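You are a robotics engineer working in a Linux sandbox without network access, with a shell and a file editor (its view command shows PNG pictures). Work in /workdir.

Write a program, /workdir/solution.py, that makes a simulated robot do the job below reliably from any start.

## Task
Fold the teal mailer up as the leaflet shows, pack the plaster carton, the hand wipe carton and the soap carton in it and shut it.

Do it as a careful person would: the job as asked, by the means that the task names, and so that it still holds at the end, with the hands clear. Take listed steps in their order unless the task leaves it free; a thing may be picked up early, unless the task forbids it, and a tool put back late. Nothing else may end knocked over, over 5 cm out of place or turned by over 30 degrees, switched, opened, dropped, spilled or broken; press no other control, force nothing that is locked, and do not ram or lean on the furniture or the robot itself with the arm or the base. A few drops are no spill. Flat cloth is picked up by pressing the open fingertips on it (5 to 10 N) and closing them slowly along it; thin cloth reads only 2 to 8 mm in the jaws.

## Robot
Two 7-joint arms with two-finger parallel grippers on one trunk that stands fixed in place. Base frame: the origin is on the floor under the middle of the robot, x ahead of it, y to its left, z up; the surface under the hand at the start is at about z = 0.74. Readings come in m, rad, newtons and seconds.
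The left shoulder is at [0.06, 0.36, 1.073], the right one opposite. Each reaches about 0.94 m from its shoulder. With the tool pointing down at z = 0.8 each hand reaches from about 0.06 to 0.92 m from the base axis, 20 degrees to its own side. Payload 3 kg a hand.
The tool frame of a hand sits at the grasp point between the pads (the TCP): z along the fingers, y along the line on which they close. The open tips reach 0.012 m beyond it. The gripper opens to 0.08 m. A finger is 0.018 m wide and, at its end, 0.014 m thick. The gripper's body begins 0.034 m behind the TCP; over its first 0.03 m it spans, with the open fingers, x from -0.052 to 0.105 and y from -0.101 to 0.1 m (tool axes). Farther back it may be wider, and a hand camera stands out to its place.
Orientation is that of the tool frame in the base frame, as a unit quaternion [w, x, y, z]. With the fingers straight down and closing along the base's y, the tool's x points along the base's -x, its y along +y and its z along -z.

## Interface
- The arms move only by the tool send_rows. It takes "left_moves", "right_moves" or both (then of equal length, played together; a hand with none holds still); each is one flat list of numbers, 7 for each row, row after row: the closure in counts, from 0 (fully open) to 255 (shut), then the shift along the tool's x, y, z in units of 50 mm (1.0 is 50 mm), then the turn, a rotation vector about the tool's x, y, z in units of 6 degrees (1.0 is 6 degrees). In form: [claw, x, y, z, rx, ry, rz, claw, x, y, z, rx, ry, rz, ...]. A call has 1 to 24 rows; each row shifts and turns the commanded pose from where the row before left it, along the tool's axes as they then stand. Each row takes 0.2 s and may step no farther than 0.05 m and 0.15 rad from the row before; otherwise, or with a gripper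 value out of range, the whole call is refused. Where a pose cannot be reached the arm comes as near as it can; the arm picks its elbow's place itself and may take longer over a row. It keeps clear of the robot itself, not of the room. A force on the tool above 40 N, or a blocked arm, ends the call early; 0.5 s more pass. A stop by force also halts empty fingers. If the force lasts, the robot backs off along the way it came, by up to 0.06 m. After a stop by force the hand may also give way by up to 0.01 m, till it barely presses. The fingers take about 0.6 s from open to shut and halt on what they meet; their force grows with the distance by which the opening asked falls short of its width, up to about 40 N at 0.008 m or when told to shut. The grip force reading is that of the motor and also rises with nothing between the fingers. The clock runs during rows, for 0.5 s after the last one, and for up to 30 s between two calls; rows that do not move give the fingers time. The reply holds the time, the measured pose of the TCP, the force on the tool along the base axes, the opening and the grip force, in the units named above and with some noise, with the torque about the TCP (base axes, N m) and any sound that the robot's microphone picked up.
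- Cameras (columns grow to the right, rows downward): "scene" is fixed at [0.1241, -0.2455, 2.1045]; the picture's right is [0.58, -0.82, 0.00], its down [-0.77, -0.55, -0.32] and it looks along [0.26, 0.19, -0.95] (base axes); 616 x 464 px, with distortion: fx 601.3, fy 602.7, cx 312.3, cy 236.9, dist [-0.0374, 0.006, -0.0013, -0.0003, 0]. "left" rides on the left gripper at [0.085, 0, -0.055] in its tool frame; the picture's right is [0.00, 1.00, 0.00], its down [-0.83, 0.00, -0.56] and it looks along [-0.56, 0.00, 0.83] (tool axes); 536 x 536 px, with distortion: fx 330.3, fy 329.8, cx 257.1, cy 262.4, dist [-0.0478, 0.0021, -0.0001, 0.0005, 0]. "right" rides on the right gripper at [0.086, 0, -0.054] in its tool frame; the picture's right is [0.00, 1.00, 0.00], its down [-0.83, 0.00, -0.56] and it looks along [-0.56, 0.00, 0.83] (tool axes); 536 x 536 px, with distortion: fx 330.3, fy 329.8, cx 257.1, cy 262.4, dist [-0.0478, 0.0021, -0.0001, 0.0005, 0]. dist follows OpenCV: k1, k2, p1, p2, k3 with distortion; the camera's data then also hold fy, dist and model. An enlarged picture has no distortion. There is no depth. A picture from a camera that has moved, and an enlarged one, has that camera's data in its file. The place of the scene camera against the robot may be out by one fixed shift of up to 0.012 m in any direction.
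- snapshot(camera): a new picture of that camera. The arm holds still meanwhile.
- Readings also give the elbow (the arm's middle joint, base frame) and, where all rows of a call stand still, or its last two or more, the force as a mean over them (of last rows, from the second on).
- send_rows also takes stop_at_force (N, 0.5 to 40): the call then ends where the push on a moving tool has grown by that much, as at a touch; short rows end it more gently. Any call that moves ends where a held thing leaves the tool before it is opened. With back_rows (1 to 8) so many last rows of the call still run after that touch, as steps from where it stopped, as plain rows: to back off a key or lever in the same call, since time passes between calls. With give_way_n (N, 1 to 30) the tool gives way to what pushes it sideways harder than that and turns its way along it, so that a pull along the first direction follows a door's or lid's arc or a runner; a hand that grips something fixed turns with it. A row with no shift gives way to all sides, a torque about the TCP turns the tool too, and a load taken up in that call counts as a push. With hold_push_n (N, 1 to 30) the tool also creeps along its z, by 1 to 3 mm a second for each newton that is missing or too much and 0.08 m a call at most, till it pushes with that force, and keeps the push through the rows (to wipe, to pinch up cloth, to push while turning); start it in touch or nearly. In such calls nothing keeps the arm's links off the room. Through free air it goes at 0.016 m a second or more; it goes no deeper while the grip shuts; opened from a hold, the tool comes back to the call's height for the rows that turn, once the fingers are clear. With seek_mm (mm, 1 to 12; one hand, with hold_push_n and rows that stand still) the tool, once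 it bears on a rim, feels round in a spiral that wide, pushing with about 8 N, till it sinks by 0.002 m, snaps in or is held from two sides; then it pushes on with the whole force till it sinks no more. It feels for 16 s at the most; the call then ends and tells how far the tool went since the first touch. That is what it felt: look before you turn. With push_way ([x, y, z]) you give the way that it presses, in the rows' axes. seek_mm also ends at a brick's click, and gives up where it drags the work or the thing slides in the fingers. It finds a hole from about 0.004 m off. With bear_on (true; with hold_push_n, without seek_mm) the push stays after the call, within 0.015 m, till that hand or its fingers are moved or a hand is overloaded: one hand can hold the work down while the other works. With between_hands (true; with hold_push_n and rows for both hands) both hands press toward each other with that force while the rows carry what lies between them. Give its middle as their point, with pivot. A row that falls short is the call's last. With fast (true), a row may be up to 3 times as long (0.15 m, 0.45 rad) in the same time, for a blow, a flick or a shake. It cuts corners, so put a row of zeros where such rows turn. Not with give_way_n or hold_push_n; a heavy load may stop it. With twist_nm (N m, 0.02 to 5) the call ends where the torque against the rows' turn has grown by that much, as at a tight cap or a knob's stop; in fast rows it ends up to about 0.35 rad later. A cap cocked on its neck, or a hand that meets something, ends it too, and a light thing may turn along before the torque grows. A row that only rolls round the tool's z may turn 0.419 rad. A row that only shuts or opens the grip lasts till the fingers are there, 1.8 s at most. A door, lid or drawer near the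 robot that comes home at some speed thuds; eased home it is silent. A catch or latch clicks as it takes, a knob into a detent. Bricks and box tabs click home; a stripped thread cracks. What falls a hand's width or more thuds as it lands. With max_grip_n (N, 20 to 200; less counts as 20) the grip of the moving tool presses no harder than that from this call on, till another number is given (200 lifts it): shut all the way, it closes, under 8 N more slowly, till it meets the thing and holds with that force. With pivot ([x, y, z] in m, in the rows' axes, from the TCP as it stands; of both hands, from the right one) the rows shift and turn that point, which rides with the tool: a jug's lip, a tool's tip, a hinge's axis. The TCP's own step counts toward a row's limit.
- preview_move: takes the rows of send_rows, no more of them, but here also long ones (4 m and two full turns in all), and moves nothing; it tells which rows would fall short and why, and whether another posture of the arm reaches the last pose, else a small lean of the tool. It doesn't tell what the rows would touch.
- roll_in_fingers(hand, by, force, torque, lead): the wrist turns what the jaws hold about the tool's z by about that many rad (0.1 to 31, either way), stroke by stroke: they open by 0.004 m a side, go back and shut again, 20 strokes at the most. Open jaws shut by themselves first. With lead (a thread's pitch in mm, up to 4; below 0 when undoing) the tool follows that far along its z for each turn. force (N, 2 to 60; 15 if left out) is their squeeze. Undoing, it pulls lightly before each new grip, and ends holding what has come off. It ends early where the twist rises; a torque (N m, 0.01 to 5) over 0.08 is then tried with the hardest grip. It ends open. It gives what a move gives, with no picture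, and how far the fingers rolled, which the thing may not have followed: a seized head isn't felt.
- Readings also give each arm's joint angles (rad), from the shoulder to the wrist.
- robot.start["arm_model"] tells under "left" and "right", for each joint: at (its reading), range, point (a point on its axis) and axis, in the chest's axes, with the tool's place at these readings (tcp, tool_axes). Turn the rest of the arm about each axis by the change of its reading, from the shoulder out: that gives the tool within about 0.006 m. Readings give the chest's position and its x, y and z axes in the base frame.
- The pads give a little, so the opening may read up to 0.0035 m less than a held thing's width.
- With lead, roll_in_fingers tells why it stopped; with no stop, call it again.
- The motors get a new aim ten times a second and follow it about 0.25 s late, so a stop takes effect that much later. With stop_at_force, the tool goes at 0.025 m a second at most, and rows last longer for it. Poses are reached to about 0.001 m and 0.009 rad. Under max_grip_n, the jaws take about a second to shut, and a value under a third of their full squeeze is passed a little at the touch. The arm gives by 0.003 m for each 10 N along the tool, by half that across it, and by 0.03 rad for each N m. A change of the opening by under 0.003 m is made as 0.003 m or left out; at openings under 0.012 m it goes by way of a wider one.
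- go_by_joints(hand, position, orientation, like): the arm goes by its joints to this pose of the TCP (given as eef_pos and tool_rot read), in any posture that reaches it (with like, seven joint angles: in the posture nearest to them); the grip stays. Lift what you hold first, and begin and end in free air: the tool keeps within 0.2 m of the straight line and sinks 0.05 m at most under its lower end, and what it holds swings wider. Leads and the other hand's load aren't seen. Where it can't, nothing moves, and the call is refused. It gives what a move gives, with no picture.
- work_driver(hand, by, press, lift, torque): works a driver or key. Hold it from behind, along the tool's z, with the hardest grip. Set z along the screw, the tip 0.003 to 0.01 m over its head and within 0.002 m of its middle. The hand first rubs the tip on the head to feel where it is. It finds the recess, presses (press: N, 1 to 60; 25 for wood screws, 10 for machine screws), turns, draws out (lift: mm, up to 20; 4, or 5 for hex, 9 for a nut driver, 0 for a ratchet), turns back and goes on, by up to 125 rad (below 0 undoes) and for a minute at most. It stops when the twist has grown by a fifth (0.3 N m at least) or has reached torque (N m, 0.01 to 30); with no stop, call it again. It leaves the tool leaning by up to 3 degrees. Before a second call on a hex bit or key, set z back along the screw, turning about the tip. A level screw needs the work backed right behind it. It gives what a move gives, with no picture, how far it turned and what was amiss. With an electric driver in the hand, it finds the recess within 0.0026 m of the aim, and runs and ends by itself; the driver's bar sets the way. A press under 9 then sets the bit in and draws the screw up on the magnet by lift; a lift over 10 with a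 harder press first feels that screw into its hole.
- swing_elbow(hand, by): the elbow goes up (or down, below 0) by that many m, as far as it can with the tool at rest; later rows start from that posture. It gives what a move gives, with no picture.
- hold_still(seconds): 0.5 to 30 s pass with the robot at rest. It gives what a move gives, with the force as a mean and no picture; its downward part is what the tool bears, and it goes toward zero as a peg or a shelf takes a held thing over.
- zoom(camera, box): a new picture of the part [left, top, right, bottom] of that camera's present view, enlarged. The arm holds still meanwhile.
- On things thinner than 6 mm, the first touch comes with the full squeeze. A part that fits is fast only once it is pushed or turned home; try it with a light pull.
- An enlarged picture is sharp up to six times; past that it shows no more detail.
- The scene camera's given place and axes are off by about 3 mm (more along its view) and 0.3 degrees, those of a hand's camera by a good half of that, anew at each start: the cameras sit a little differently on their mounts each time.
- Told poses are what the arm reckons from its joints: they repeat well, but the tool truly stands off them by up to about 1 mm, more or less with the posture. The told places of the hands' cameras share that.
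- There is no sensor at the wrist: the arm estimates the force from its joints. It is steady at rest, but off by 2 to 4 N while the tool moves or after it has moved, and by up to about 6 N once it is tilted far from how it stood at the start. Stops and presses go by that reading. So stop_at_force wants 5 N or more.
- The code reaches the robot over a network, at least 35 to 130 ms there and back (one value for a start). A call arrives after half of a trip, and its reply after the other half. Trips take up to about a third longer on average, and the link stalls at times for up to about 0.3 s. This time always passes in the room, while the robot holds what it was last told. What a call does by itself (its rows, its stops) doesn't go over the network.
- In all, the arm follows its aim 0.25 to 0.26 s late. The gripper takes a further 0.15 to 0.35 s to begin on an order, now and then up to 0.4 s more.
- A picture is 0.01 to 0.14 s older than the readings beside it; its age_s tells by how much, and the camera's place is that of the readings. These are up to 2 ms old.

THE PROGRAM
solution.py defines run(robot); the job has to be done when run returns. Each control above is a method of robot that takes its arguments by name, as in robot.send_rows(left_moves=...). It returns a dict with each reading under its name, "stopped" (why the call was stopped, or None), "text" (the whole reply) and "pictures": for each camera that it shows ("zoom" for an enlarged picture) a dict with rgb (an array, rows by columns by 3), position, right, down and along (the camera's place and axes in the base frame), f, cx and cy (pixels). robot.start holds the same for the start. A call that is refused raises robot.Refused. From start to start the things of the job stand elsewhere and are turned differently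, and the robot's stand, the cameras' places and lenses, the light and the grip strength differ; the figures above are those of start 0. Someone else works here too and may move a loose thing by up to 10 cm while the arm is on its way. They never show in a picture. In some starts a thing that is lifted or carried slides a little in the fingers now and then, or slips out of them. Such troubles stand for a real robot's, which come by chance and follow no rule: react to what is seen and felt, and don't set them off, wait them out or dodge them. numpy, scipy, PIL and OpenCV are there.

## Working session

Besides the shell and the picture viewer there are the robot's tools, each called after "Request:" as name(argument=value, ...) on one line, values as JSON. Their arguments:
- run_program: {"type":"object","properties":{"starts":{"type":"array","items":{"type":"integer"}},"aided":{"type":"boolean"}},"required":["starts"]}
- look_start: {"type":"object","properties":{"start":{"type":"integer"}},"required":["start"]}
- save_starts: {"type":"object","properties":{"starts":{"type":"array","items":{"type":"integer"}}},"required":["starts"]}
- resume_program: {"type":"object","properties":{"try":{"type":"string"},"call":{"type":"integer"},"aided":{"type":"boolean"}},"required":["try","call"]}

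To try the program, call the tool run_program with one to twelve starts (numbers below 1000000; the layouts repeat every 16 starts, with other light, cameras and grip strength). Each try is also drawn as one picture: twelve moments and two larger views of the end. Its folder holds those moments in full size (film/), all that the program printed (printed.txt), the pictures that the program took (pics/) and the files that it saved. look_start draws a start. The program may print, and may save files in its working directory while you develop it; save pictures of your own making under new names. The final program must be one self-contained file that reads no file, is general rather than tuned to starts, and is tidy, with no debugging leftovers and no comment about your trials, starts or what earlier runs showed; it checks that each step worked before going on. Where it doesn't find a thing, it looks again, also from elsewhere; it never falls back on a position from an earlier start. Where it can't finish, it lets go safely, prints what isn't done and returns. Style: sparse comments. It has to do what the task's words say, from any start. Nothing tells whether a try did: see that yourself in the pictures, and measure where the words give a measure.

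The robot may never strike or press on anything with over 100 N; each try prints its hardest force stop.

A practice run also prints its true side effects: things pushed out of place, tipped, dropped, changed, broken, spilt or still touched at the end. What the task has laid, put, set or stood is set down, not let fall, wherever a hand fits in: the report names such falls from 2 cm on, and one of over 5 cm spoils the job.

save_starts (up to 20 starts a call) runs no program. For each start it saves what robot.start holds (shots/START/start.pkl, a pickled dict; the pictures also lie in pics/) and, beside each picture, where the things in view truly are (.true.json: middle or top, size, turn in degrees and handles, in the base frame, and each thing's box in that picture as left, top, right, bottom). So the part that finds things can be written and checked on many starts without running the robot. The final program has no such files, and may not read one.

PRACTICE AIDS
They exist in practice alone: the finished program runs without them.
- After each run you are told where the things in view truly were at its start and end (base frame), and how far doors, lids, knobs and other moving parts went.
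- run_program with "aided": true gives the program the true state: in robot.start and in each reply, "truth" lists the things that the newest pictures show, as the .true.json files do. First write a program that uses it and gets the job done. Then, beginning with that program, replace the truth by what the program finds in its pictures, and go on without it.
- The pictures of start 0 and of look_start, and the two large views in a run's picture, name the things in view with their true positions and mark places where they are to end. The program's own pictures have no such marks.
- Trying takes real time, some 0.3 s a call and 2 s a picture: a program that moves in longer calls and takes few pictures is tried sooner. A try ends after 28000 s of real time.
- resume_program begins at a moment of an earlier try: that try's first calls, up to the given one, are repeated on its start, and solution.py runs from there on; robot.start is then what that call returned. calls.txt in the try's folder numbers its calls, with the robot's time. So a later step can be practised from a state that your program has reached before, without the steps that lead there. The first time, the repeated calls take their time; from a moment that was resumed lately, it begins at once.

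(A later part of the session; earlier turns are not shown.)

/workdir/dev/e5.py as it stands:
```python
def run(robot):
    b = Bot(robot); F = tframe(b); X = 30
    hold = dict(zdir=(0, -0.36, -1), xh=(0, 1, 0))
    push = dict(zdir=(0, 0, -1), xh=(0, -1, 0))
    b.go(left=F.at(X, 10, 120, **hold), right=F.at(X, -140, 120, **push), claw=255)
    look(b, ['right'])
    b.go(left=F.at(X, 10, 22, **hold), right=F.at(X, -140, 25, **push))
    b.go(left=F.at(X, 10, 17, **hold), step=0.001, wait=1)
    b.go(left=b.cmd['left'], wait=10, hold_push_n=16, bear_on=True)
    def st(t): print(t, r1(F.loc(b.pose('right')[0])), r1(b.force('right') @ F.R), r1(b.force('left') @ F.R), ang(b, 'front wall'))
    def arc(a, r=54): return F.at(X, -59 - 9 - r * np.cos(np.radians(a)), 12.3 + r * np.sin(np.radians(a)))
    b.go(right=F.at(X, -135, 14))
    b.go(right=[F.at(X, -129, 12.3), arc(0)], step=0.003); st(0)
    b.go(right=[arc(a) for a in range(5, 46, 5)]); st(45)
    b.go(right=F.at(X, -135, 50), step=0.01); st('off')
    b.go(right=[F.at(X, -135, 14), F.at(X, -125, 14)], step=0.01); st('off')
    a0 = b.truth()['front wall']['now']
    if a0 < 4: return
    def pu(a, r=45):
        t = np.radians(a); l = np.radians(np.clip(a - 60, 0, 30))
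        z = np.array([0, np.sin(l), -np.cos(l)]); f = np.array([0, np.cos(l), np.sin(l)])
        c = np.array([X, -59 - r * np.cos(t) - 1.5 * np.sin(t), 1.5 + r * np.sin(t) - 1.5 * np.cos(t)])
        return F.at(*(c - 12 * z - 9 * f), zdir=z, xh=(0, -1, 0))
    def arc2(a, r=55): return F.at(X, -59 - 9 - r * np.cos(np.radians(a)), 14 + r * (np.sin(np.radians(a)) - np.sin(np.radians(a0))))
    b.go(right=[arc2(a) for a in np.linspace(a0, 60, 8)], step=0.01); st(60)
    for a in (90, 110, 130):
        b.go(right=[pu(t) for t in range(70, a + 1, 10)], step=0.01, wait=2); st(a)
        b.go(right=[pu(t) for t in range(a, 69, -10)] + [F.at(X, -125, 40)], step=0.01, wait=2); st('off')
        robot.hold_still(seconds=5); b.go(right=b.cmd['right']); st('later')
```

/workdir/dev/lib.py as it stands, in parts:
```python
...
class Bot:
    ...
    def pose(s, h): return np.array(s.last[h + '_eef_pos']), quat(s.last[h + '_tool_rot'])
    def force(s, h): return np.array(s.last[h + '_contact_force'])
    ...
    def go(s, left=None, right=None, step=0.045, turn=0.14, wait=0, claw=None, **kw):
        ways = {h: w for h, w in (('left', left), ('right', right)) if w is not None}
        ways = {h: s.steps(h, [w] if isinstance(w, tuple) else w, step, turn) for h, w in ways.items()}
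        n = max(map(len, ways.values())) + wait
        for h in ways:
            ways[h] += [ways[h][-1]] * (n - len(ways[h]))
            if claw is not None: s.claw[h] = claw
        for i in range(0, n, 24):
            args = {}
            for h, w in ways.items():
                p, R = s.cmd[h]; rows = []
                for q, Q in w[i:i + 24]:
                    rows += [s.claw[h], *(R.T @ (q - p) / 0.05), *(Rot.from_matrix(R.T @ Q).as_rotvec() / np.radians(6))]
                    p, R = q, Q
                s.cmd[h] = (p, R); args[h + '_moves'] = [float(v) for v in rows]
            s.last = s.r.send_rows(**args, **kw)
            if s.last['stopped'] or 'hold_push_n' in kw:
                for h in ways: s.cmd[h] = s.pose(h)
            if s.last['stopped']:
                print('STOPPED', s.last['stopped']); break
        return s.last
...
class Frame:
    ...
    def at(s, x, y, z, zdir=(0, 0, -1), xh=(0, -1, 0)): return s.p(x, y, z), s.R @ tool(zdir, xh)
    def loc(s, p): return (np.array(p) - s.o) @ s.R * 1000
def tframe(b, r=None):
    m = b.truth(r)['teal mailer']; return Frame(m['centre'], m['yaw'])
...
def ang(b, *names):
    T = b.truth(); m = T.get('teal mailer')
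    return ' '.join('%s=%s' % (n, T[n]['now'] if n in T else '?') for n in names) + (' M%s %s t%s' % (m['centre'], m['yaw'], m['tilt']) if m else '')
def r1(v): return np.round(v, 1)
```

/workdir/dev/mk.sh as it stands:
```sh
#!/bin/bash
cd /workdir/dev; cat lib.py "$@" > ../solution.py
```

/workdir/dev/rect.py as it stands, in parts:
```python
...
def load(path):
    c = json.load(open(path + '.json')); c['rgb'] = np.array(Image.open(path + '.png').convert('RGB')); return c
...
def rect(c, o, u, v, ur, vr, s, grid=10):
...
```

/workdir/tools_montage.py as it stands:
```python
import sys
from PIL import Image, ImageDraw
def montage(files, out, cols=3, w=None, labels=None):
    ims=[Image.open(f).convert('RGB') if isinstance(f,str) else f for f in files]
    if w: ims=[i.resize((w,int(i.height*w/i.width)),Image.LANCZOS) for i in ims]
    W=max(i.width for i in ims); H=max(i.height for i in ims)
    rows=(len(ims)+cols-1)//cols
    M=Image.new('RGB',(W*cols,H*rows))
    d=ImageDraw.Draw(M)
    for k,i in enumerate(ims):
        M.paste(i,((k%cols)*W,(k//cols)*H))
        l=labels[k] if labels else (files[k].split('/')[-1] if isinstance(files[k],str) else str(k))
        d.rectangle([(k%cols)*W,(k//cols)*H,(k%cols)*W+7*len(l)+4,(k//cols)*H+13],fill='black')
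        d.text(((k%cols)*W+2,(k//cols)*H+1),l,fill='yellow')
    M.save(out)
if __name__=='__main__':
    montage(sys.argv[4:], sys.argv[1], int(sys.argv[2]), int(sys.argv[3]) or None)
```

Request:
run_program(starts=[12], aided=true)

```text
start 12: the program ran to its end; ended at 17 s after 10 calls; force stops 0; side effects: refill box is still touched; picture: runs/013_start12/film.png
truly, at the start (base frame, m): teal mailer middle [0.569, 0.09, 0.741], turned -17.0 degrees; plaster carton middle [0.465, -0.186, 0.748], turned -11.0 degrees; teal mailer inside top [0.57, 0.094, 0.743], turned -17.0 degrees; hand wipe carton middle [0.658, -0.238, 0.748], turned -52.0 degrees; soap carton middle [0.441, 0.366, 0.748], turned 22.0 degrees; teal mailer lid middle [0.619, 0.257, 0.741], turned to -0.0 degrees (shut 90.0, open 0.0); teal mailer right lid wing middle [0.726, 0.226, 0.741], turned to 0.0 degrees (shut 90.0, open 0.0); teal mailer tuck flap middle [0.643, 0.336, 0.741], turned to -0.0 degrees (shut 90.0, open 0.0); teal mailer back wall middle [0.594, 0.174, 0.741], turned to -0.0 degrees (shut 90.0, open 0.0); teal mailer right back ear middle [0.712, 0.137, 0.741], turned to 0.0 degrees (shut 90.0, open 0.0); teal mailer left lid wing middle [0.514, 0.29, 0.741], turned to 0.0 degrees (shut 90.0, open 0.0); teal mailer left back ear middle [0.476, 0.208, 0.741], turned to 0.0 degrees (shut 90.0, open 0.0); teal mailer right outer wall middle [0.694, 0.052, 0.741], turned to -0.0 degrees (shut 90.0, open 0.0); teal mailer right wall top middle [0.725, 0.043, 0.741], turned to 0.0 degrees (shut 90.0, open 0.0); teal mailer left outer wall middle [0.445, 0.127, 0.741], turned to -0.0 degrees (shut 90.0, open 0.0); teal mailer right inner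 wall middle [0.755, 0.034, 0.741], turned to 0.0 degrees (shut 90.0, open 0.0)
truly, at the end (base frame, m): teal mailer middle [0.571, 0.091, 0.741], turned -17.0 degrees; plaster carton middle [0.465, -0.186, 0.748], turned -11.0 degrees; teal mailer inside top [0.572, 0.094, 0.743], turned -17.0 degrees; hand wipe carton middle [0.658, -0.238, 0.748], turned -52.0 degrees; soap carton middle [0.441, 0.366, 0.748], turned 22.0 degrees; teal mailer front wall middle [0.545, 0.007, 0.742], turned to 1.1 degrees (shut 90.0, open 0.0); teal mailer back wall middle [0.597, 0.175, 0.742], turned to 0.0 degrees (shut 90.0, open 0.0); teal mailer right outer wall middle [0.695, 0.053, 0.742], turned to 0.0 degrees (shut 90.0, open 0.0); teal mailer right front ear middle [0.664, -0.028, 0.742], turned to 0.0 degrees (shut 90.0, open 0.0); teal mailer right back ear middle [0.714, 0.137, 0.742], turned to 0.0 degrees (shut 90.0, open 0.0); teal mailer right wall top middle [0.726, 0.043, 0.742], turned to -0.0 degrees (shut 90.0, open 0.0); teal mailer left front ear middle [0.427, 0.044, 0.742], turned to 0.0 degrees (shut 90.0, open 0.0); teal mailer left outer wall middle [0.446, 0.128, 0.742], turned to 0.1 degrees (shut 90.0, open 0.0); teal mailer right inner wall middle [0.757, 0.034, 0.742], turned to -0.0 degrees (shut 90.0, open 0.0); teal mailer lid middle [0.622, 0.257, 0.742], turned to -0.0 degrees (shut 90.0, open 0.0); teal mailer left back ear middle [0.478, 0.21, 0.742], turned to 0.0 degrees (shut 90.0, open 0.0)
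truly, parts that move: teal mailer lid turns from 90 (shut) to 0 (open) degrees: -0 at the start, -0 to -0 on the way, -0 at the end; teal mailer right lid wing turns from 90 (shut) to 0 (open) degrees: 0 at the start, 0 to 0 on the way, 0 at the end; teal mailer tuck flap turns from 90 (shut) to 0 (open) degrees: -0 at the start, -0 to -0 on the way, -0 at the end; teal mailer back wall turns from 90 (shut) to 0 (open) degrees: -0 at the start, -0 to -0 on the way, 0 at the end; teal mailer right back ear turns from 90 (shut) to 0 (open) degrees: 0 at the start, 0 to 0 on the way, 0 at the end; teal mailer left lid wing turns from 90 (shut) to 0 (open) degrees: 0 at the start, 0 to 0 on the way, 0 at the end; teal mailer left back ear turns from 90 (shut) to 0 (open) degrees: 0 at the start, 0 to 0 on the way, 0 at the end; teal mailer right outer wall turns from 90 (shut) to 0 (open) degrees: -0 at the start, -0 to -0 on the way, 0 at the end
     ([0.569, 0.09, 0.741], -17.0, 0) {}
0 [  30.4 -126.1   12.1] [ -2.6 -10.5   4.4] [-4.6  4.2 15.6] front wall=0.0 M[0.57, 0.089, 0.741] -17.0 t0
45 [  30.5 -106.1   50.2] [-1.9  0.  -0.2] [-2.7  5.2 15.5] front wall=1.1 M[0.571, 0.091, 0.741] -17.0 t0
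off [  30.1 -135.5   49.7] [-1.   0.8  0.2] [-2.8  5.6 15.5] front wall=1.1 M[0.571, 0.091, 0.741] -17.0 t0
off [  30.3 -125.7   13.2] [-1.7 -0.8  0.1] [-2.9  4.7 16. ] front wall=1.1 M[0.571, 0.091, 0.741] -17.0 t0
```

```bash
cd /workdir && cat > dev/e6.py <<'EOF'
def run(robot):
    b = Bot(robot); F = Frame([0.42, -0.33], 0)
    b.go(right=F.at(0, 0, 100, xh=(-1, 0, 0)), claw=255)
    for ax, angs in (('x', (0, 5, 10, 15, 20, 30, 40, -10, -20)), ('y', (5, 10, 15, 20, -10, -20))):
        for a in angs:
            t = np.radians(a); w = 9 if ax == 'x' else 14
            z = (-np.sin(t), 0, -np.cos(t)) if ax == 'x' else (0, np.sin(t), -np.cos(t))
            h = 12.5 * np.cos(t) + w * abs(np.sin(t))
            b.go(right=F.at(0, 0, h + 4, zdir=z, xh=(-1, 0, 0)))
            b.go(right=F.at(0, 0, h - 3.5, zdir=z, xh=(-1, 0, 0)), step=0.002, wait=2)
            print(ax, a, 'h=%.1f box=%.1f' % (F.loc(b.pose('right')[0])[2], h), r1(b.force('right')))
            b.go(right=F.at(0, 0, 25, zdir=z, xh=(-1, 0, 0)))
EOF
dev/mk.sh e6.py
```

```text
(no output)
```

Request:
run_program(starts=[12], aided=true)

```text
start 12: the program ran to its end; ended at 53 s after 46 calls; force stops 4, the hardest at 40 N; side effects: none; picture: runs/014_start12/film.png
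truly, at the start (base frame, m): teal mailer middle [0.569, 0.09, 0.741], turned -17.0 degrees; plaster carton middle [0.465, -0.186, 0.748], turned -11.0 degrees; teal mailer inside top [0.57, 0.094, 0.743], turned -17.0 degrees; hand wipe carton middle [0.658, -0.238, 0.748], turned -52.0 degrees; soap carton middle [0.441, 0.366, 0.748], turned 22.0 degrees; teal mailer lid middle [0.619, 0.257, 0.741], turned to -0.0 degrees (shut 90.0, open 0.0); teal mailer right lid wing middle [0.726, 0.226, 0.741], turned to 0.0 degrees (shut 90.0, open 0.0); teal mailer tuck flap middle [0.643, 0.336, 0.741], turned to -0.0 degrees (shut 90.0, open 0.0); teal mailer back wall middle [0.594, 0.174, 0.741], turned to -0.0 degrees (shut 90.0, open 0.0); teal mailer right back ear middle [0.712, 0.137, 0.741], turned to 0.0 degrees (shut 90.0, open 0.0); teal mailer left lid wing middle [0.514, 0.29, 0.741], turned to 0.0 degrees (shut 90.0, open 0.0); teal mailer left back ear middle [0.476, 0.208, 0.741], turned to 0.0 degrees (shut 90.0, open 0.0); teal mailer right outer wall middle [0.694, 0.052, 0.741], turned to -0.0 degrees (shut 90.0, open 0.0); teal mailer right wall top middle [0.725, 0.043, 0.741], turned to 0.0 degrees (shut 90.0, open 0.0); teal mailer left outer wall middle [0.445, 0.127, 0.741], turned to -0.0 degrees (shut 90.0, open 0.0); teal mailer right inner wall middle [0.755, 0.034, 0.741], turned to 0.0 degrees (shut 90.0, open 0.0)
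truly, at the end (base frame, m): teal mailer middle [0.569, 0.09, 0.741], turned -17.0 degrees; plaster carton middle [0.465, -0.186, 0.748], turned -11.0 degrees; teal mailer inside top [0.57, 0.094, 0.743], turned -17.0 degrees; hand wipe carton middle [0.658, -0.238, 0.748], turned -52.0 degrees; soap carton middle [0.441, 0.366, 0.748], turned 22.0 degrees; teal mailer lid middle [0.619, 0.257, 0.741], turned to -0.0 degrees (shut 90.0, open 0.0); teal mailer right lid wing middle [0.726, 0.226, 0.741], turned to 0.0 degrees (shut 90.0, open 0.0); teal mailer tuck flap middle [0.643, 0.336, 0.741], turned to -0.0 degrees (shut 90.0, open 0.0); teal mailer back wall middle [0.594, 0.174, 0.741], turned to -0.0 degrees (shut 90.0, open 0.0); teal mailer right back ear middle [0.712, 0.137, 0.741], turned to 0.0 degrees (shut 90.0, open 0.0); teal mailer left lid wing middle [0.514, 0.29, 0.741], turned to 0.0 degrees (shut 90.0, open 0.0); teal mailer left back ear middle [0.476, 0.208, 0.741], turned to 0.0 degrees (shut 90.0, open 0.0); teal mailer right outer wall middle [0.694, 0.052, 0.741], turned to -0.0 degrees (shut 90.0, open 0.0); teal mailer right wall top middle [0.725, 0.043, 0.741], turned to 0.0 degrees (shut 90.0, open 0.0); teal mailer left outer wall middle [0.445, 0.127, 0.741], turned to -0.0 degrees (shut 90.0, open 0.0); teal mailer right inner wall middle [0.755, 0.034, 0.741], turned to 0.0 degrees (shut 90.0, open 0.0)
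truly, parts that move: teal mailer lid turns from 90 (shut) to 0 (open) degrees: -0 at the start, -0 to -0 on the way, -0 at the end; teal mailer right lid wing turns from 90 (shut) to 0 (open) degrees: 0 at the start, 0 to 0 on the way, 0 at the end; teal mailer tuck flap turns from 90 (shut) to 0 (open) degrees: -0 at the start, -0 to -0 on the way, -0 at the end; teal mailer back wall turns from 90 (shut) to 0 (open) degrees: -0 at the start, -0 to -0 on the way, -0 at the end; teal mailer right back ear turns from 90 (shut) to 0 (open) degrees: 0 at the start, 0 to 0 on the way, 0 at the end; teal mailer left lid wing turns from 90 (shut) to 0 (open) degrees: 0 at the start, 0 to 0 on the way, 0 at the end; teal mailer left back ear turns from 90 (shut) to 0 (open) degrees: 0 at the start, 0 to 0 on the way, 0 at the end; teal mailer right outer wall turns from 90 (shut) to 0 (open) degrees: -0 at the start, -0 to -0 on the way, -0 at the end
STOPPED stopped in row 5 (right hand): the force on the tool passed its limit at 40 N (the readings are from after the stop); the commanded pose is now the measured one
x 0 h=12.5 box=12.5 [-1.2  1.   0.8]
STOPPED stopped in row 4 (right hand): the force on the tool passed its limit at 40 N (the readings are from after the stop); the commanded pose is now the measured one
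x 5 h=13.3 box=13.2 [-1.5  0.5  1.4]
x 10 h=13.5 box=13.9 [-3.7 -0.6 11.1]
STOPPED stopped in row 4 (right hand): the force on the tool passed its limit at 40 N (the readings are from after the stop); the commanded pose is now the measured one
x 15 h=14.3 box=14.4 [-0.9  0.4  1.8]
STOPPED stopped in row 4 (right hand): the force on the tool passed its limit at 40 N (the readings are from after the stop); the commanded pose is now the measured one
x 20 h=14.8 box=14.8 [-0.7 -0.4  1.2]
x 30 h=15.4 box=15.3 [-3.4 -1.8 12.1]
x 40 h=15.0 box=15.4 [-2.5 -1.2 12.3]
x -10 h=13.6 box=13.9 [-2.6  0.7  8.5]
x -20 h=18.2 box=14.8 [-1.7  1.5 -0.7]
y 5 h=16.8 box=13.7 [-0.9 -0.1  0.8]
y 10 h=18.6 box=14.7 [-1.1  0.5  1.1]
y 15 h=18.9 box=15.7 [-0.5  0.8  1.3]
y 20 h=20.3 box=16.5 [ 0.2 -0.6  2.1]
y -10 h=18.5 box=14.7 [-1.5  0.   1.3]
y -20 h=20.2 box=16.5 [-1.2  0.   1.4]
```

```bash
cd /workdir && sed -n 22,30p runs/014_start12/calls.txt; python3 - <<'EOF'
s=open('dev/lib.py').read()
s=s.replace("""            if s.last['stopped'] or 'hold_push_n' in kw:""","""            for ln in s.last['text'].split('\\n'):
                if ln.strip() and not ln.startswith(('clock', 'left_', 'right_', 'chest', 'left joints', 'right joints', 'stopped')): print('  NOTE', ln[:300])
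            extra = [k for k in s.last if k.startswith(('left_', 'right_')) and k.split('_', 1)[1] not in ('eef_pos', 'tool_rot', 'contact_force', 'wrist_torque', 'opening', 'grasp_force', 'joint angles', 'elbow', 'mean force', 'still pressing with', 'mean torque')]
            if extra: print('  EXTRA', {k: s.last[k] for k in extra})
            if s.last['stopped'] or 'hold_push_n' in kw:""")
open('dev/lib.py','w').write(s)
EOF
cat > dev/e6.py <<'EOF'
def run(robot):
    b = Bot(robot); F = Frame([0.42, -0.33], 0)
    b.go(right=F.at(0, 0, 100, xh=(-1, 0, 0)), claw=255)
    def st(t): print(t, r1(F.loc(b.pose('right')[0])), r1(F.loc(b.cmd['right'][0])), r1(b.force('right')))
    for ax, angs in (('x', (40, -10, -20)), ('y', (5, 10, 20, -20))):
        for a in angs:
            t = np.radians(a); w = 9 if ax == 'x' else 14
            z = (-np.sin(t), 0, -np.cos(t)) if ax == 'x' else (0, np.sin(t), -np.cos(t))
            h = 12.5 * np.cos(t) + w * abs(np.sin(t))
            b.go(right=F.at(0, 0, h + 3, zdir=z, xh=(-1, 0, 0))); st('pre')
            b.go(right=F.at(0, 0, h - 2.5, zdir=z, xh=(-1, 0, 0)), step=0.0008, wait=2); st('%s %d box=%.1f' % (ax, a, h))
            b.go(right=F.at(0, 0, 25, zdir=z, xh=(-1, 0, 0))); st('up')
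EOF
dev/mk.sh e6.py
```

```text
22 24.2 s send_rows
23 26.2 s send_rows
24 28.0 s send_rows
25 28.8 s send_rows
26 29.9 s send_rows
27 30.9 s send_rows
28 31.6 s send_rows
29 32.8 s send_rows
30 34.6 s send_rows
```

Request:
run_program(starts=[12])

```text
start 12: the program ran to its end; ended at 35 s after 22 calls; force stops 0; side effects: none; picture: runs/015_start12/film.png
truly, at the start (base frame, m): teal mailer middle [0.569, 0.09, 0.741], turned -17.0 degrees; plaster carton middle [0.465, -0.186, 0.748], turned -11.0 degrees; teal mailer inside top [0.57, 0.094, 0.743], turned -17.0 degrees; hand wipe carton middle [0.658, -0.238, 0.748], turned -52.0 degrees; soap carton middle [0.441, 0.366, 0.748], turned 22.0 degrees; teal mailer lid middle [0.619, 0.257, 0.741], turned to -0.0 degrees (shut 90.0, open 0.0); teal mailer right lid wing middle [0.726, 0.226, 0.741], turned to 0.0 degrees (shut 90.0, open 0.0); teal mailer tuck flap middle [0.643, 0.336, 0.741], turned to -0.0 degrees (shut 90.0, open 0.0); teal mailer back wall middle [0.594, 0.174, 0.741], turned to -0.0 degrees (shut 90.0, open 0.0); teal mailer right back ear middle [0.712, 0.137, 0.741], turned to 0.0 degrees (shut 90.0, open 0.0); teal mailer left lid wing middle [0.514, 0.29, 0.741], turned to 0.0 degrees (shut 90.0, open 0.0); teal mailer left back ear middle [0.476, 0.208, 0.741], turned to 0.0 degrees (shut 90.0, open 0.0); teal mailer right outer wall middle [0.694, 0.052, 0.741], turned to -0.0 degrees (shut 90.0, open 0.0); teal mailer right wall top middle [0.725, 0.043, 0.741], turned to 0.0 degrees (shut 90.0, open 0.0); teal mailer left outer wall middle [0.445, 0.127, 0.741], turned to -0.0 degrees (shut 90.0, open 0.0); teal mailer right inner wall middle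 [0.755, 0.034, 0.741], turned to 0.0 degrees (shut 90.0, open 0.0)
truly, at the end (base frame, m): teal mailer middle [0.569, 0.09, 0.741], turned -17.0 degrees; plaster carton middle [0.465, -0.186, 0.748], turned -11.0 degrees; teal mailer inside top [0.57, 0.094, 0.743], turned -17.0 degrees; hand wipe carton middle [0.658, -0.238, 0.748], turned -52.0 degrees; soap carton middle [0.441, 0.366, 0.748], turned 22.0 degrees; teal mailer lid middle [0.619, 0.257, 0.741], turned to -0.0 degrees (shut 90.0, open 0.0); teal mailer right lid wing middle [0.726, 0.226, 0.741], turned to 0.0 degrees (shut 90.0, open 0.0); teal mailer tuck flap middle [0.643, 0.336, 0.741], turned to -0.0 degrees (shut 90.0, open 0.0); teal mailer back wall middle [0.594, 0.174, 0.741], turned to -0.0 degrees (shut 90.0, open 0.0); teal mailer right back ear middle [0.712, 0.137, 0.741], turned to 0.0 degrees (shut 90.0, open 0.0); teal mailer left lid wing middle [0.514, 0.29, 0.741], turned to 0.0 degrees (shut 90.0, open 0.0); teal mailer left back ear middle [0.476, 0.208, 0.741], turned to 0.0 degrees (shut 90.0, open 0.0); teal mailer right outer wall middle [0.694, 0.052, 0.741], turned to -0.0 degrees (shut 90.0, open 0.0); teal mailer right wall top middle [0.725, 0.043, 0.741], turned to 0.0 degrees (shut 90.0, open 0.0); teal mailer left outer wall middle [0.445, 0.127, 0.741], turned to -0.0 degrees (shut 90.0, open 0.0); teal mailer right inner wall middle [0.755, 0.034, 0.741], turned to 0.0 degrees (shut 90.0, open 0.0)
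truly, parts that move: teal mailer lid turns from 90 (shut) to 0 (open) degrees: -0 at the start, -0 to -0 on the way, -0 at the end; teal mailer right lid wing turns from 90 (shut) to 0 (open) degrees: 0 at the start, 0 to 0 on the way, 0 at the end; teal mailer tuck flap turns from 90 (shut) to 0 (open) degrees: -0 at the start, -0 to -0 on the way, -0 at the end; teal mailer back wall turns from 90 (shut) to 0 (open) degrees: -0 at the start, -0 to -0 on the way, -0 at the end; teal mailer right back ear turns from 90 (shut) to 0 (open) degrees: 0 at the start, 0 to 0 on the way, 0 at the end; teal mailer left lid wing turns from 90 (shut) to 0 (open) degrees: 0 at the start, 0 to 0 on the way, 0 at the end; teal mailer left back ear turns from 90 (shut) to 0 (open) degrees: 0 at the start, 0 to 0 on the way, 0 at the end; teal mailer right outer wall turns from 90 (shut) to 0 (open) degrees: -0 at the start, -0 to -0 on the way, -0 at the end
pre [-0.2 -0.6 18.8] [ 0.   0.  18.4] [-1.4 -1.6  1.6]
x 40 box=15.4 [-0.1 -0.8 15. ] [ 0.   0.  12.9] [-3.2 -1.8  9. ]
up [-0.3 -0.7 24.6] [ 0.  0. 25.] [-1.7 -0.7  0.9]
pre [-0.4  0.2 17.5] [ 0.   0.  16.9] [-1.2  0.5 -0.4]
x -10 box=13.9 [-0.2 -0.2 13.7] [ 0.   0.  11.4] [-3.9  1.   6.5]
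up [-0.2 -0.5 24.5] [ 0.  0. 25.] [-1.4  1.4  0.1]
pre [ 0.9 -0.6 19.1] [ 0.   0.  17.8] [-1.5 -0.1  0.2]
x -20 box=14.8 [ 1.2 -0.4 15.1] [ 0.   0.  12.3] [-2.2  0.4  0. ]
up [ 0.6 -0.4 27.1] [ 0.  0. 25.] [-2.4  1.  -1.1]
pre [ 0.9  0.5 19. ] [ 0.   0.  16.7] [-0.7  0.5  0.5]
y 5 box=13.7 [ 1.5 -0.4 13.7] [ 0.   0.  11.2] [-1.4  0.3  1.6]
up [ 0.6 -0.7 27.1] [ 0.  0. 25.] [-0.2  0.4 -0.4]
pre [ 0.7 -0.8 19.7] [ 0.   0.  17.7] [0.3 1.4 0.7]
y 10 box=14.7 [ 1.2 -0.4 14.4] [ 0.   0.  12.2] [-0.5  1.   2.1]
up [ 0.9 -1.  26.7] [ 0.  0. 25.] [-1.1  1.2 -0.1]
pre [ 1.3 -0.5 21.5] [ 0.   0.  19.5] [ 0.2 -0.2  0.6]
y 20 box=16.5 [ 1.  -0.6 16.4] [ 0.  0. 14.] [-0.1 -0.8  1.5]
up [ 0.6 -0.6 27.5] [ 0.  0. 25.] [-0.3 -0.1 -0.4]
pre [ 1.  -0.6 21.5] [ 0.   0.  19.5] [-1.   0.6 -0.4]
y -20 box=16.5 [ 1.  -0.4 16.7] [ 0.  0. 14.] [-1.3  0.8  0.2]
up [ 0.7 -0.3 27.6] [ 0.  0. 25.] [-1.7 -0.1 -2.2]
```

```bash
cd /workdir
python3 - <<'EOF'
s=open('/workdir/dev/e5.py').read()
s=s.replace("hold_push_n=16","hold_push_n=24").replace("def arc(a, r=54)","def arc(a, r=50)").replace("12.3 + r","12.8 + (r + 6)").replace("-129, 12.3","-129, 12.8").replace("arc(0)], step=0.003","arc(0)], step=0.001")
s=s.replace("""    b.go(right=[arc(a) for a in range(5, 46, 5)]); st(45)
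""","""    for e in (6, 12, 18, 27, 36, 45):
        b.go(right=[arc(a) for a in (e - 4, e - 2, e)]); st(e)
""")
open('/workdir/dev/e5.py','w').write(s)
EOF
dev/mk.sh e5.py
```

```text
(no output)
```

Request:
run_program(starts=[12], aided=true)

```text
start 12: the program ran to its end; ended at 65 s after 28 calls; force stops 0; side effects: refill box is still touched; picture: runs/016_start12/film.png
truly, at the start (base frame, m): teal mailer middle [0.569, 0.09, 0.741], turned -17.0 degrees; plaster carton middle [0.465, -0.186, 0.748], turned -11.0 degrees; teal mailer inside top [0.57, 0.094, 0.743], turned -17.0 degrees; hand wipe carton middle [0.658, -0.238, 0.748], turned -52.0 degrees; soap carton middle [0.441, 0.366, 0.748], turned 22.0 degrees; teal mailer lid middle [0.619, 0.257, 0.741], turned to -0.0 degrees (shut 90.0, open 0.0); teal mailer right lid wing middle [0.726, 0.226, 0.741], turned to 0.0 degrees (shut 90.0, open 0.0); teal mailer tuck flap middle [0.643, 0.336, 0.741], turned to -0.0 degrees (shut 90.0, open 0.0); teal mailer back wall middle [0.594, 0.174, 0.741], turned to -0.0 degrees (shut 90.0, open 0.0); teal mailer right back ear middle [0.712, 0.137, 0.741], turned to 0.0 degrees (shut 90.0, open 0.0); teal mailer left lid wing middle [0.514, 0.29, 0.741], turned to 0.0 degrees (shut 90.0, open 0.0); teal mailer left back ear middle [0.476, 0.208, 0.741], turned to 0.0 degrees (shut 90.0, open 0.0); teal mailer right outer wall middle [0.694, 0.052, 0.741], turned to -0.0 degrees (shut 90.0, open 0.0); teal mailer right wall top middle [0.725, 0.043, 0.741], turned to 0.0 degrees (shut 90.0, open 0.0); teal mailer left outer wall middle [0.445, 0.127, 0.741], turned to -0.0 degrees (shut 90.0, open 0.0); teal mailer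 right inner wall middle [0.755, 0.034, 0.741], turned to 0.0 degrees (shut 90.0, open 0.0)
truly, at the end (base frame, m): teal mailer middle [0.573, 0.09, 0.741], turned -17.0 degrees; plaster carton middle [0.465, -0.186, 0.748], turned -11.0 degrees; teal mailer inside top [0.574, 0.094, 0.743], turned -17.0 degrees; hand wipe carton middle [0.658, -0.238, 0.748], turned -52.0 degrees; soap carton middle [0.441, 0.366, 0.748], turned 22.0 degrees; teal mailer front wall middle [0.552, 0.022, 0.768], turned to 65.3 degrees (shut 90.0, open 0.0); teal mailer back wall middle [0.598, 0.175, 0.742], turned to 0.0 degrees (shut 90.0, open 0.0); teal mailer right outer wall middle [0.697, 0.053, 0.742], turned to 0.3 degrees (shut 90.0, open 0.0); teal mailer right front ear middle [0.671, -0.013, 0.767], turned to 0.0 degrees (shut 90.0, open 0.0); teal mailer right back ear middle [0.716, 0.138, 0.742], turned to 0.0 degrees (shut 90.0, open 0.0); teal mailer right wall top middle [0.728, 0.043, 0.742], turned to -0.0 degrees (shut 90.0, open 0.0); teal mailer left front ear middle [0.434, 0.058, 0.767], turned to 0.0 degrees (shut 90.0, open 0.0); teal mailer left outer wall middle [0.448, 0.128, 0.741], turned to 0.0 degrees (shut 90.0, open 0.0); teal mailer right inner wall middle [0.759, 0.034, 0.742], turned to -0.0 degrees (shut 90.0, open 0.0); teal mailer lid middle [0.623, 0.257, 0.742], turned to -0.0 degrees (shut 90.0, open 0.0); teal mailer left back ear middle [0.479, 0.209, 0.742], turned to 0.0 degrees (shut 90.0, open 0.0)
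truly, parts that move: teal mailer lid turns from 90 (shut) to 0 (open) degrees: -0 at the start, -0 to -0 on the way, -0 at the end; teal mailer right lid wing turns from 90 (shut) to 0 (open) degrees: 0 at the start, 0 to 0 on the way, 0 at the end; teal mailer tuck flap turns from 90 (shut) to 0 (open) degrees: -0 at the start, -0 to -0 on the way, -0 at the end; teal mailer back wall turns from 90 (shut) to 0 (open) degrees: -0 at the start, -0 to 0.1 on the way, 0 at the end; teal mailer right back ear turns from 90 (shut) to 0 (open) degrees: 0 at the start, 0 to 0 on the way, 0 at the end; teal mailer left lid wing turns from 90 (shut) to 0 (open) degrees: 0 at the start, 0 to 0 on the way, 0 at the end; teal mailer left back ear turns from 90 (shut) to 0 (open) degrees: 0 at the start, 0 to 0 on the way, 0 at the end; teal mailer right outer wall turns from 90 (shut) to 0 (open) degrees: -0 at the start, -0 to 0.3 on the way, 0.3 at the end
     ([0.569, 0.09, 0.741], -17.0, 0) {}
0 [  31.7 -123.7   12.5] [ -1.5 -15.    3.4] [-5.6  6.7 22.8] front wall=0.0 M[0.572, 0.091, 0.741] -17.0 t0
6 [  31.9 -123.6   16.7] [  1.  -13.1  -1. ] [-5.9  6.9 23. ] front wall=4.0 M[0.572, 0.091, 0.741] -17.0 t0
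12 [  31.8 -123.    22.4] [  0.4 -12.4  -1.5] [-5.6  6.8 23. ] front wall=9.6 M[0.572, 0.091, 0.741] -17.0 t0
18 [  31.8 -121.7   27.8] [  0.3 -14.7  -0.4] [-5.7  7.  23.1] front wall=14.5 M[0.572, 0.091, 0.741] -17.0 t0
27 [  31.4 -118.9   36.2] [  0.5 -15.2   1.2] [-5.4  7.1 22.8] front wall=22.1 M[0.572, 0.091, 0.741] -17.0 t0
36 [  30.8 -108.1   45.2] [-0.9 -0.2  0.8] [-5.1  6.5 22.6] front wall=8.1 M[0.572, 0.091, 0.741] -17.0 t0
45 [  29.9 -102.7   52.3] [-0.7 -0.   0.4] [-5.4  6.7 23.3] front wall=8.1 M[0.572, 0.091, 0.741] -17.0 t0
off [  29.5 -135.    49.9] [-0.1  1.1  0.4] [-5.3  7.1 23. ] front wall=8.1 M[0.572, 0.091, 0.741] -17.0 t0
off [  30.3 -125.2   13.5] [-0.8 -1.2  0.2] [-5.   6.2 22.9] front wall=8.1 M[0.572, 0.091, 0.741] -17.0 t0
60 [ 30.1 -97.9  55.8] [-4.6 -9.2  6.6] [-4.7  6.5 23.1] front wall=57.8 M[0.573, 0.091, 0.741] -17.0 t0
90 [ 30.3 -75.2  52. ] [-0.  -2.9  0.5] [-5.1  6.7 23.3] front wall=86.1 M[0.573, 0.091, 0.741] -17.0 t0
off [  30.2 -125.2   39.9] [-0.9  1.2 -0.1] [-5.1  6.4 23.3] front wall=42.7 M[0.573, 0.091, 0.741] -17.0 t0
later [  30.  -125.3   39.7] [-0.9  1.1  0.1] [-4.6  6.1 22.9] front wall=42.7 M[0.573, 0.091, 0.741] -17.0 t0
110 [ 30.1 -59.5  50.6] [-0.8 -4.   2.4] [-4.3  5.9 22.7] front wall=107.0 M[0.573, 0.091, 0.741] -17.0 t0
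off [  30.2 -124.9   39.7] [-0.8 -0.6  1.4] [-4.1  6.  22.7] front wall=54.2 M[0.573, 0.091, 0.741] -17.0 t0
later [  30.2 -124.8   39.8] [-0.6 -0.6  1.6] [-3.9  5.6 22.8] front wall=54.2 M[0.573, 0.09, 0.741] -17.0 t0
130 [ 30.3 -45.7  43.9] [-0.2 -3.7  1.3] [-3.7  5.3 22.5] front wall=126.9 M[0.573, 0.09, 0.741] -17.0 t0
off [  30.5 -125.    39.8] [-0.7 -0.5 -0.1] [-3.8  5.2 22.5] front wall=65.3 M[0.573, 0.09, 0.741] -17.0 t0
later [  30.5 -125.    39.8] [-0.7 -0.4  0. ] [-3.5  4.8 22.5] front wall=65.3 M[0.573, 0.09, 0.741] -17.0 t0
```

```bash
cd /workdir
cat > dev/e7.py <<'EOF'
def run(robot):
    b = Bot(robot); F = tframe(b); X = 30
    def st(t): print(t, r1(F.loc(b.pose('right')[0])), r1(b.force('right') @ F.R), r1(b.force('left') @ F.R), ang(b, 'front wall', 'left front ear', 'right front ear'))
    hold = dict(zdir=(0, -0.36, -1), xh=(0, 1, 0))
    b.go(left=[F.at(X, 10, 30, **hold), F.at(X, 90, 30, **hold), F.at(X, 90, 22, **hold)])
    b.go(left=F.at(X, 90, 17, **hold), step=0.001, wait=1)
    b.go(left=b.cmd['left'], wait=8, hold_push_n=10, bear_on=True); st('held')
    def pu(a, r=45):
        t = np.radians(a); l = np.radians(np.clip(min(a - 60, 175 - a), 0, 20))
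        z = np.array([0, np.sin(l), -np.cos(l)]); f = np.array([0, np.cos(l), np.sin(l)])
        c = np.array([X, -59 - r * np.cos(t) - 1.5 * np.sin(t), 1.5 + r * np.sin(t) - 1.5 * np.cos(t)])
        if a > 150: return F.at(*(c - 12 * z + 9 * f * 0), zdir=z, xh=(0, -1, 0))
        return F.at(*(c - 12 * z - 9 * f), zdir=z, xh=(0, -1, 0))
    for a in (140, 150, 160, 170, 176):
        b.go(right=[pu(t) for t in range(70, a - 9, 10)], step=0.02)
        b.go(right=pu(a), step=0.002, wait=2); st(a)
        b.go(right=[pu(t) for t in range(a - 10, 69, -10)] + [F.at(X, -110, 45)], step=0.02, wait=2); st('off')
EOF
dev/mk.sh e7.py
```

```text
(no output)
```

Request:
resume_program(try="016_start12", call=28, aided=true)

```text
start 12: the program ran to its end; ended at 110 s after 18 calls; force stops 1, the hardest at 40 N; side effects: refill box is still touched; picture: runs/017_start12/film.png
truly, at the start (base frame, m): teal mailer middle [0.569, 0.09, 0.741], turned -17.0 degrees; plaster carton middle [0.465, -0.186, 0.748], turned -11.0 degrees; teal mailer inside top [0.57, 0.094, 0.743], turned -17.0 degrees; hand wipe carton middle [0.658, -0.238, 0.748], turned -52.0 degrees; soap carton middle [0.441, 0.366, 0.748], turned 22.0 degrees; teal mailer lid middle [0.619, 0.257, 0.741], turned to -0.0 degrees (shut 90.0, open 0.0); teal mailer right lid wing middle [0.726, 0.226, 0.741], turned to 0.0 degrees (shut 90.0, open 0.0); teal mailer tuck flap middle [0.643, 0.336, 0.741], turned to -0.0 degrees (shut 90.0, open 0.0); teal mailer back wall middle [0.594, 0.174, 0.741], turned to -0.0 degrees (shut 90.0, open 0.0); teal mailer right back ear middle [0.712, 0.137, 0.741], turned to 0.0 degrees (shut 90.0, open 0.0); teal mailer left lid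 wing middle [0.514, 0.29, 0.741], turned to 0.0 degrees (shut 90.0, open 0.0); teal mailer left back ear middle [0.476, 0.208, 0.741], turned to 0.0 degrees (shut 90.0, open 0.0); teal mailer right outer wall middle [0.694, 0.052, 0.741], turned to -0.0 degrees (shut 90.0, open 0.0); teal mailer right wall top middle [0.725, 0.043, 0.741], turned to 0.0 degrees (shut 90.0, open 0.0); teal mailer left outer wall middle [0.445, 0.127, 0.741], turned to -0.0 degrees (shut 90.0, open 0.0); teal mailer right inner wall middle [0.755, 0.034, 0.741], turned to 0.0 degrees (shut 90.0, open 0.0)
truly, at the end (base frame, m): teal mailer middle [0.588, 0.141, 0.741], turned -18.0 degrees; plaster carton middle [0.465, -0.186, 0.748], turned -11.0 degrees; teal mailer inside top [0.59, 0.145, 0.743], turned -18.0 degrees; hand wipe carton middle [0.658, -0.238, 0.748], turned -52.0 degrees; soap carton middle [0.441, 0.366, 0.748], turned 22.0 degrees; teal mailer back wall middle [0.615, 0.225, 0.741], turned to 0.0 degrees (shut 90.0, open 0.0); teal mailer front wall middle [0.57, 0.082, 0.77], turned to 83.1 degrees (shut 90.0, open 0.0); teal mailer right back ear middle [0.732, 0.187, 0.742], turned to 0.4 degrees (shut 90.0, open 0.0); teal mailer right outer wall middle [0.712, 0.102, 0.742], turned to 0.0 degrees (shut 90.0, open 0.0); teal mailer right front ear middle [0.687, 0.044, 0.769], turned to -1.6 degrees (shut 90.0, open 0.0); teal mailer lid middle [0.641, 0.308, 0.742], turned to 0.0 degrees (shut 90.0, open 0.0); teal mailer right wall top middle [0.743, 0.092, 0.742], turned to 0.0 degrees (shut 90.0, open 0.0); teal mailer left back ear middle [0.497, 0.261, 0.742], turned to 0.4 degrees (shut 90.0, open 0.0); teal mailer right lid wing middle [0.747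, 0.275, 0.742], turned to 0.2 degrees (shut 90.0, open 0.0); teal mailer left outer wall middle [0.465, 0.181, 0.742], turned to 0.0 degrees (shut 90.0, open 0.0); teal mailer right inner wall middle [0.773, 0.083, 0.742], turned to -0.0 degrees (shut 90.0, open 0.0)
truly, parts that move: teal mailer lid turns from 90 (shut) to 0 (open) degrees: -0 at the start, -0 to 0.1 on the way, 0 at the end; teal mailer right lid wing turns from 90 (shut) to 0 (open) degrees: 0 at the start, 0 to 0.2 on the way, 0.2 at the end; teal mailer tuck flap turns from 90 (shut) to 0 (open) degrees: -0 at the start, -0 to -0 on the way, -0 at the end; teal mailer back wall turns from 90 (shut) to 0 (open) degrees: -0 at the start, -0 to 2.1 on the way, 0 at the end; teal mailer right back ear turns from 90 (shut) to 0 (open) degrees: 0 at the start, 0 to 0.4 on the way, 0.4 at the end; teal mailer left lid wing turns from 90 (shut) to 0 (open) degrees: 0 at the start, 0 to 0.2 on the way, 0.2 at the end; teal mailer left back ear turns from 90 (shut) to 0 (open) degrees: 0 at the start, 0 to 0.4 on the way, 0.4 at the end; teal mailer right outer wall turns from 90 (shut) to 0 (open) degrees: -0 at the start, -0 to 0.3 on the way, 0 at the end
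held [  26.6 -126.3   39.8] [-0.5 -0.4  0.1] [-1.8 -5.7 12.8] front wall=65.2 left front ear=0.0 right front ear=0.0 M[0.573, 0.092, 0.742] -17.0 t0
140 [ 30.5 -39.4  39.6] [ 0.2 -6.3  1.9] [-1.   0.8  9.7] front wall=135.1 left front ear=-0.9 right front ear=-1.0 M[0.574, 0.095, 0.743] -17.0 t1
off [  30.  -110.2   45.1] [-0.6  1.2 -0.4] [-0.9  0.5  9.8] front wall=72.9 left front ear=-1.0 right front ear=-1.1 M[0.574, 0.095, 0.742] -17.0 t0
150 [ 30.1 -34.2  37.5] [-3.  -6.8 10.2] [-1.3  0.2 11.3] front wall=140.7 left front ear=-7.4 right front ear=-7.4 M[0.574, 0.095, 0.741] -17.0 t0
off [  29.9 -109.8   45.1] [-1.2  1.1  1.2] [-0.8  0.2  9.7] front wall=78.4 left front ear=-0.9 right front ear=-0.9 M[0.574, 0.095, 0.742] -17.0 t0
  NOTE stops so far: 1, the hardest at 40 N
STOPPED stopped in row 4 (left hand): the force on the tool passed its limit at 40 N (the readings are from after the stop); the commanded pose is now the measured one
160 [ 31.9 -30.5  39.1] [-0.1  0.4  6.5] [-2.  -0.3  0.8] front wall=137.7 left front ear=-5.4 right front ear=-5.4 M[0.577, 0.1, 0.741] -15.0 t0
  NOTE stops so far: 1, the hardest at 40 N
off [  29.8 -111.1   43.2] [-1.2  0.6  1. ] [-1.2 -0.4  1.7] front wall=80.3 left front ear=-1.1 right front ear=-1.1 M[0.577, 0.103, 0.741] -16.0 t0
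  NOTE stops so far: 1, the hardest at 40 N
  NOTE stops so far: 1, the hardest at 40 N
170 [ 31.3 -15.5  33.2] [-2.3 -5.9 23.1] [-1.5  0.6  1. ] front wall=144.5 left front ear=-15.7 right front ear=-15.7 M[0.582, 0.115, 0.741] -16.0 t0
  NOTE stops so far: 1, the hardest at 40 N
off [  30.5 -111.1   43.4] [-0.8  0.5 -0.2] [-1.8 -0.2  2.5] front wall=83.1 left front ear=-3.4 right front ear=-3.4 M[0.582, 0.117, 0.742] -16.0 t0
  NOTE stops so far: 1, the hardest at 40 N
  NOTE stops so far: 1, the hardest at 40 N
176 [ 30.4 -15.4  19.3] [-0.9 -2.4  8. ] [-1.5  0.7  1.8] front wall=100.8 left front ear=-3.4 right front ear=-1.7 M[0.588, 0.141, 0.741] -18.0 t0
  NOTE stops so far: 1, the hardest at 40 N
off [  29.7 -111.1   43.5] [-1.6 -0.1  0.7] [-1.5 -0.5  2.4] front wall=83.1 left front ear=? right front ear=-1.6 M[0.588, 0.141, 0.741] -18.0 t0
```

```bash
cd /workdir
cd dev && python3 -c "
from rect import *
import sys; sys.path.append('..')
from tools_montage import montage
ims=[]
for s in range(16):
    c=load(f'../shots/{s}/pics/000_scene')
    ims.append(rect(c,[0,0,0.74],[0,-1,0],[1,0,0],(-600,700),(200,1100),0.3,100))
montage(ims,'../tmp/a.png',4)
"
```

```text
(no output)
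```

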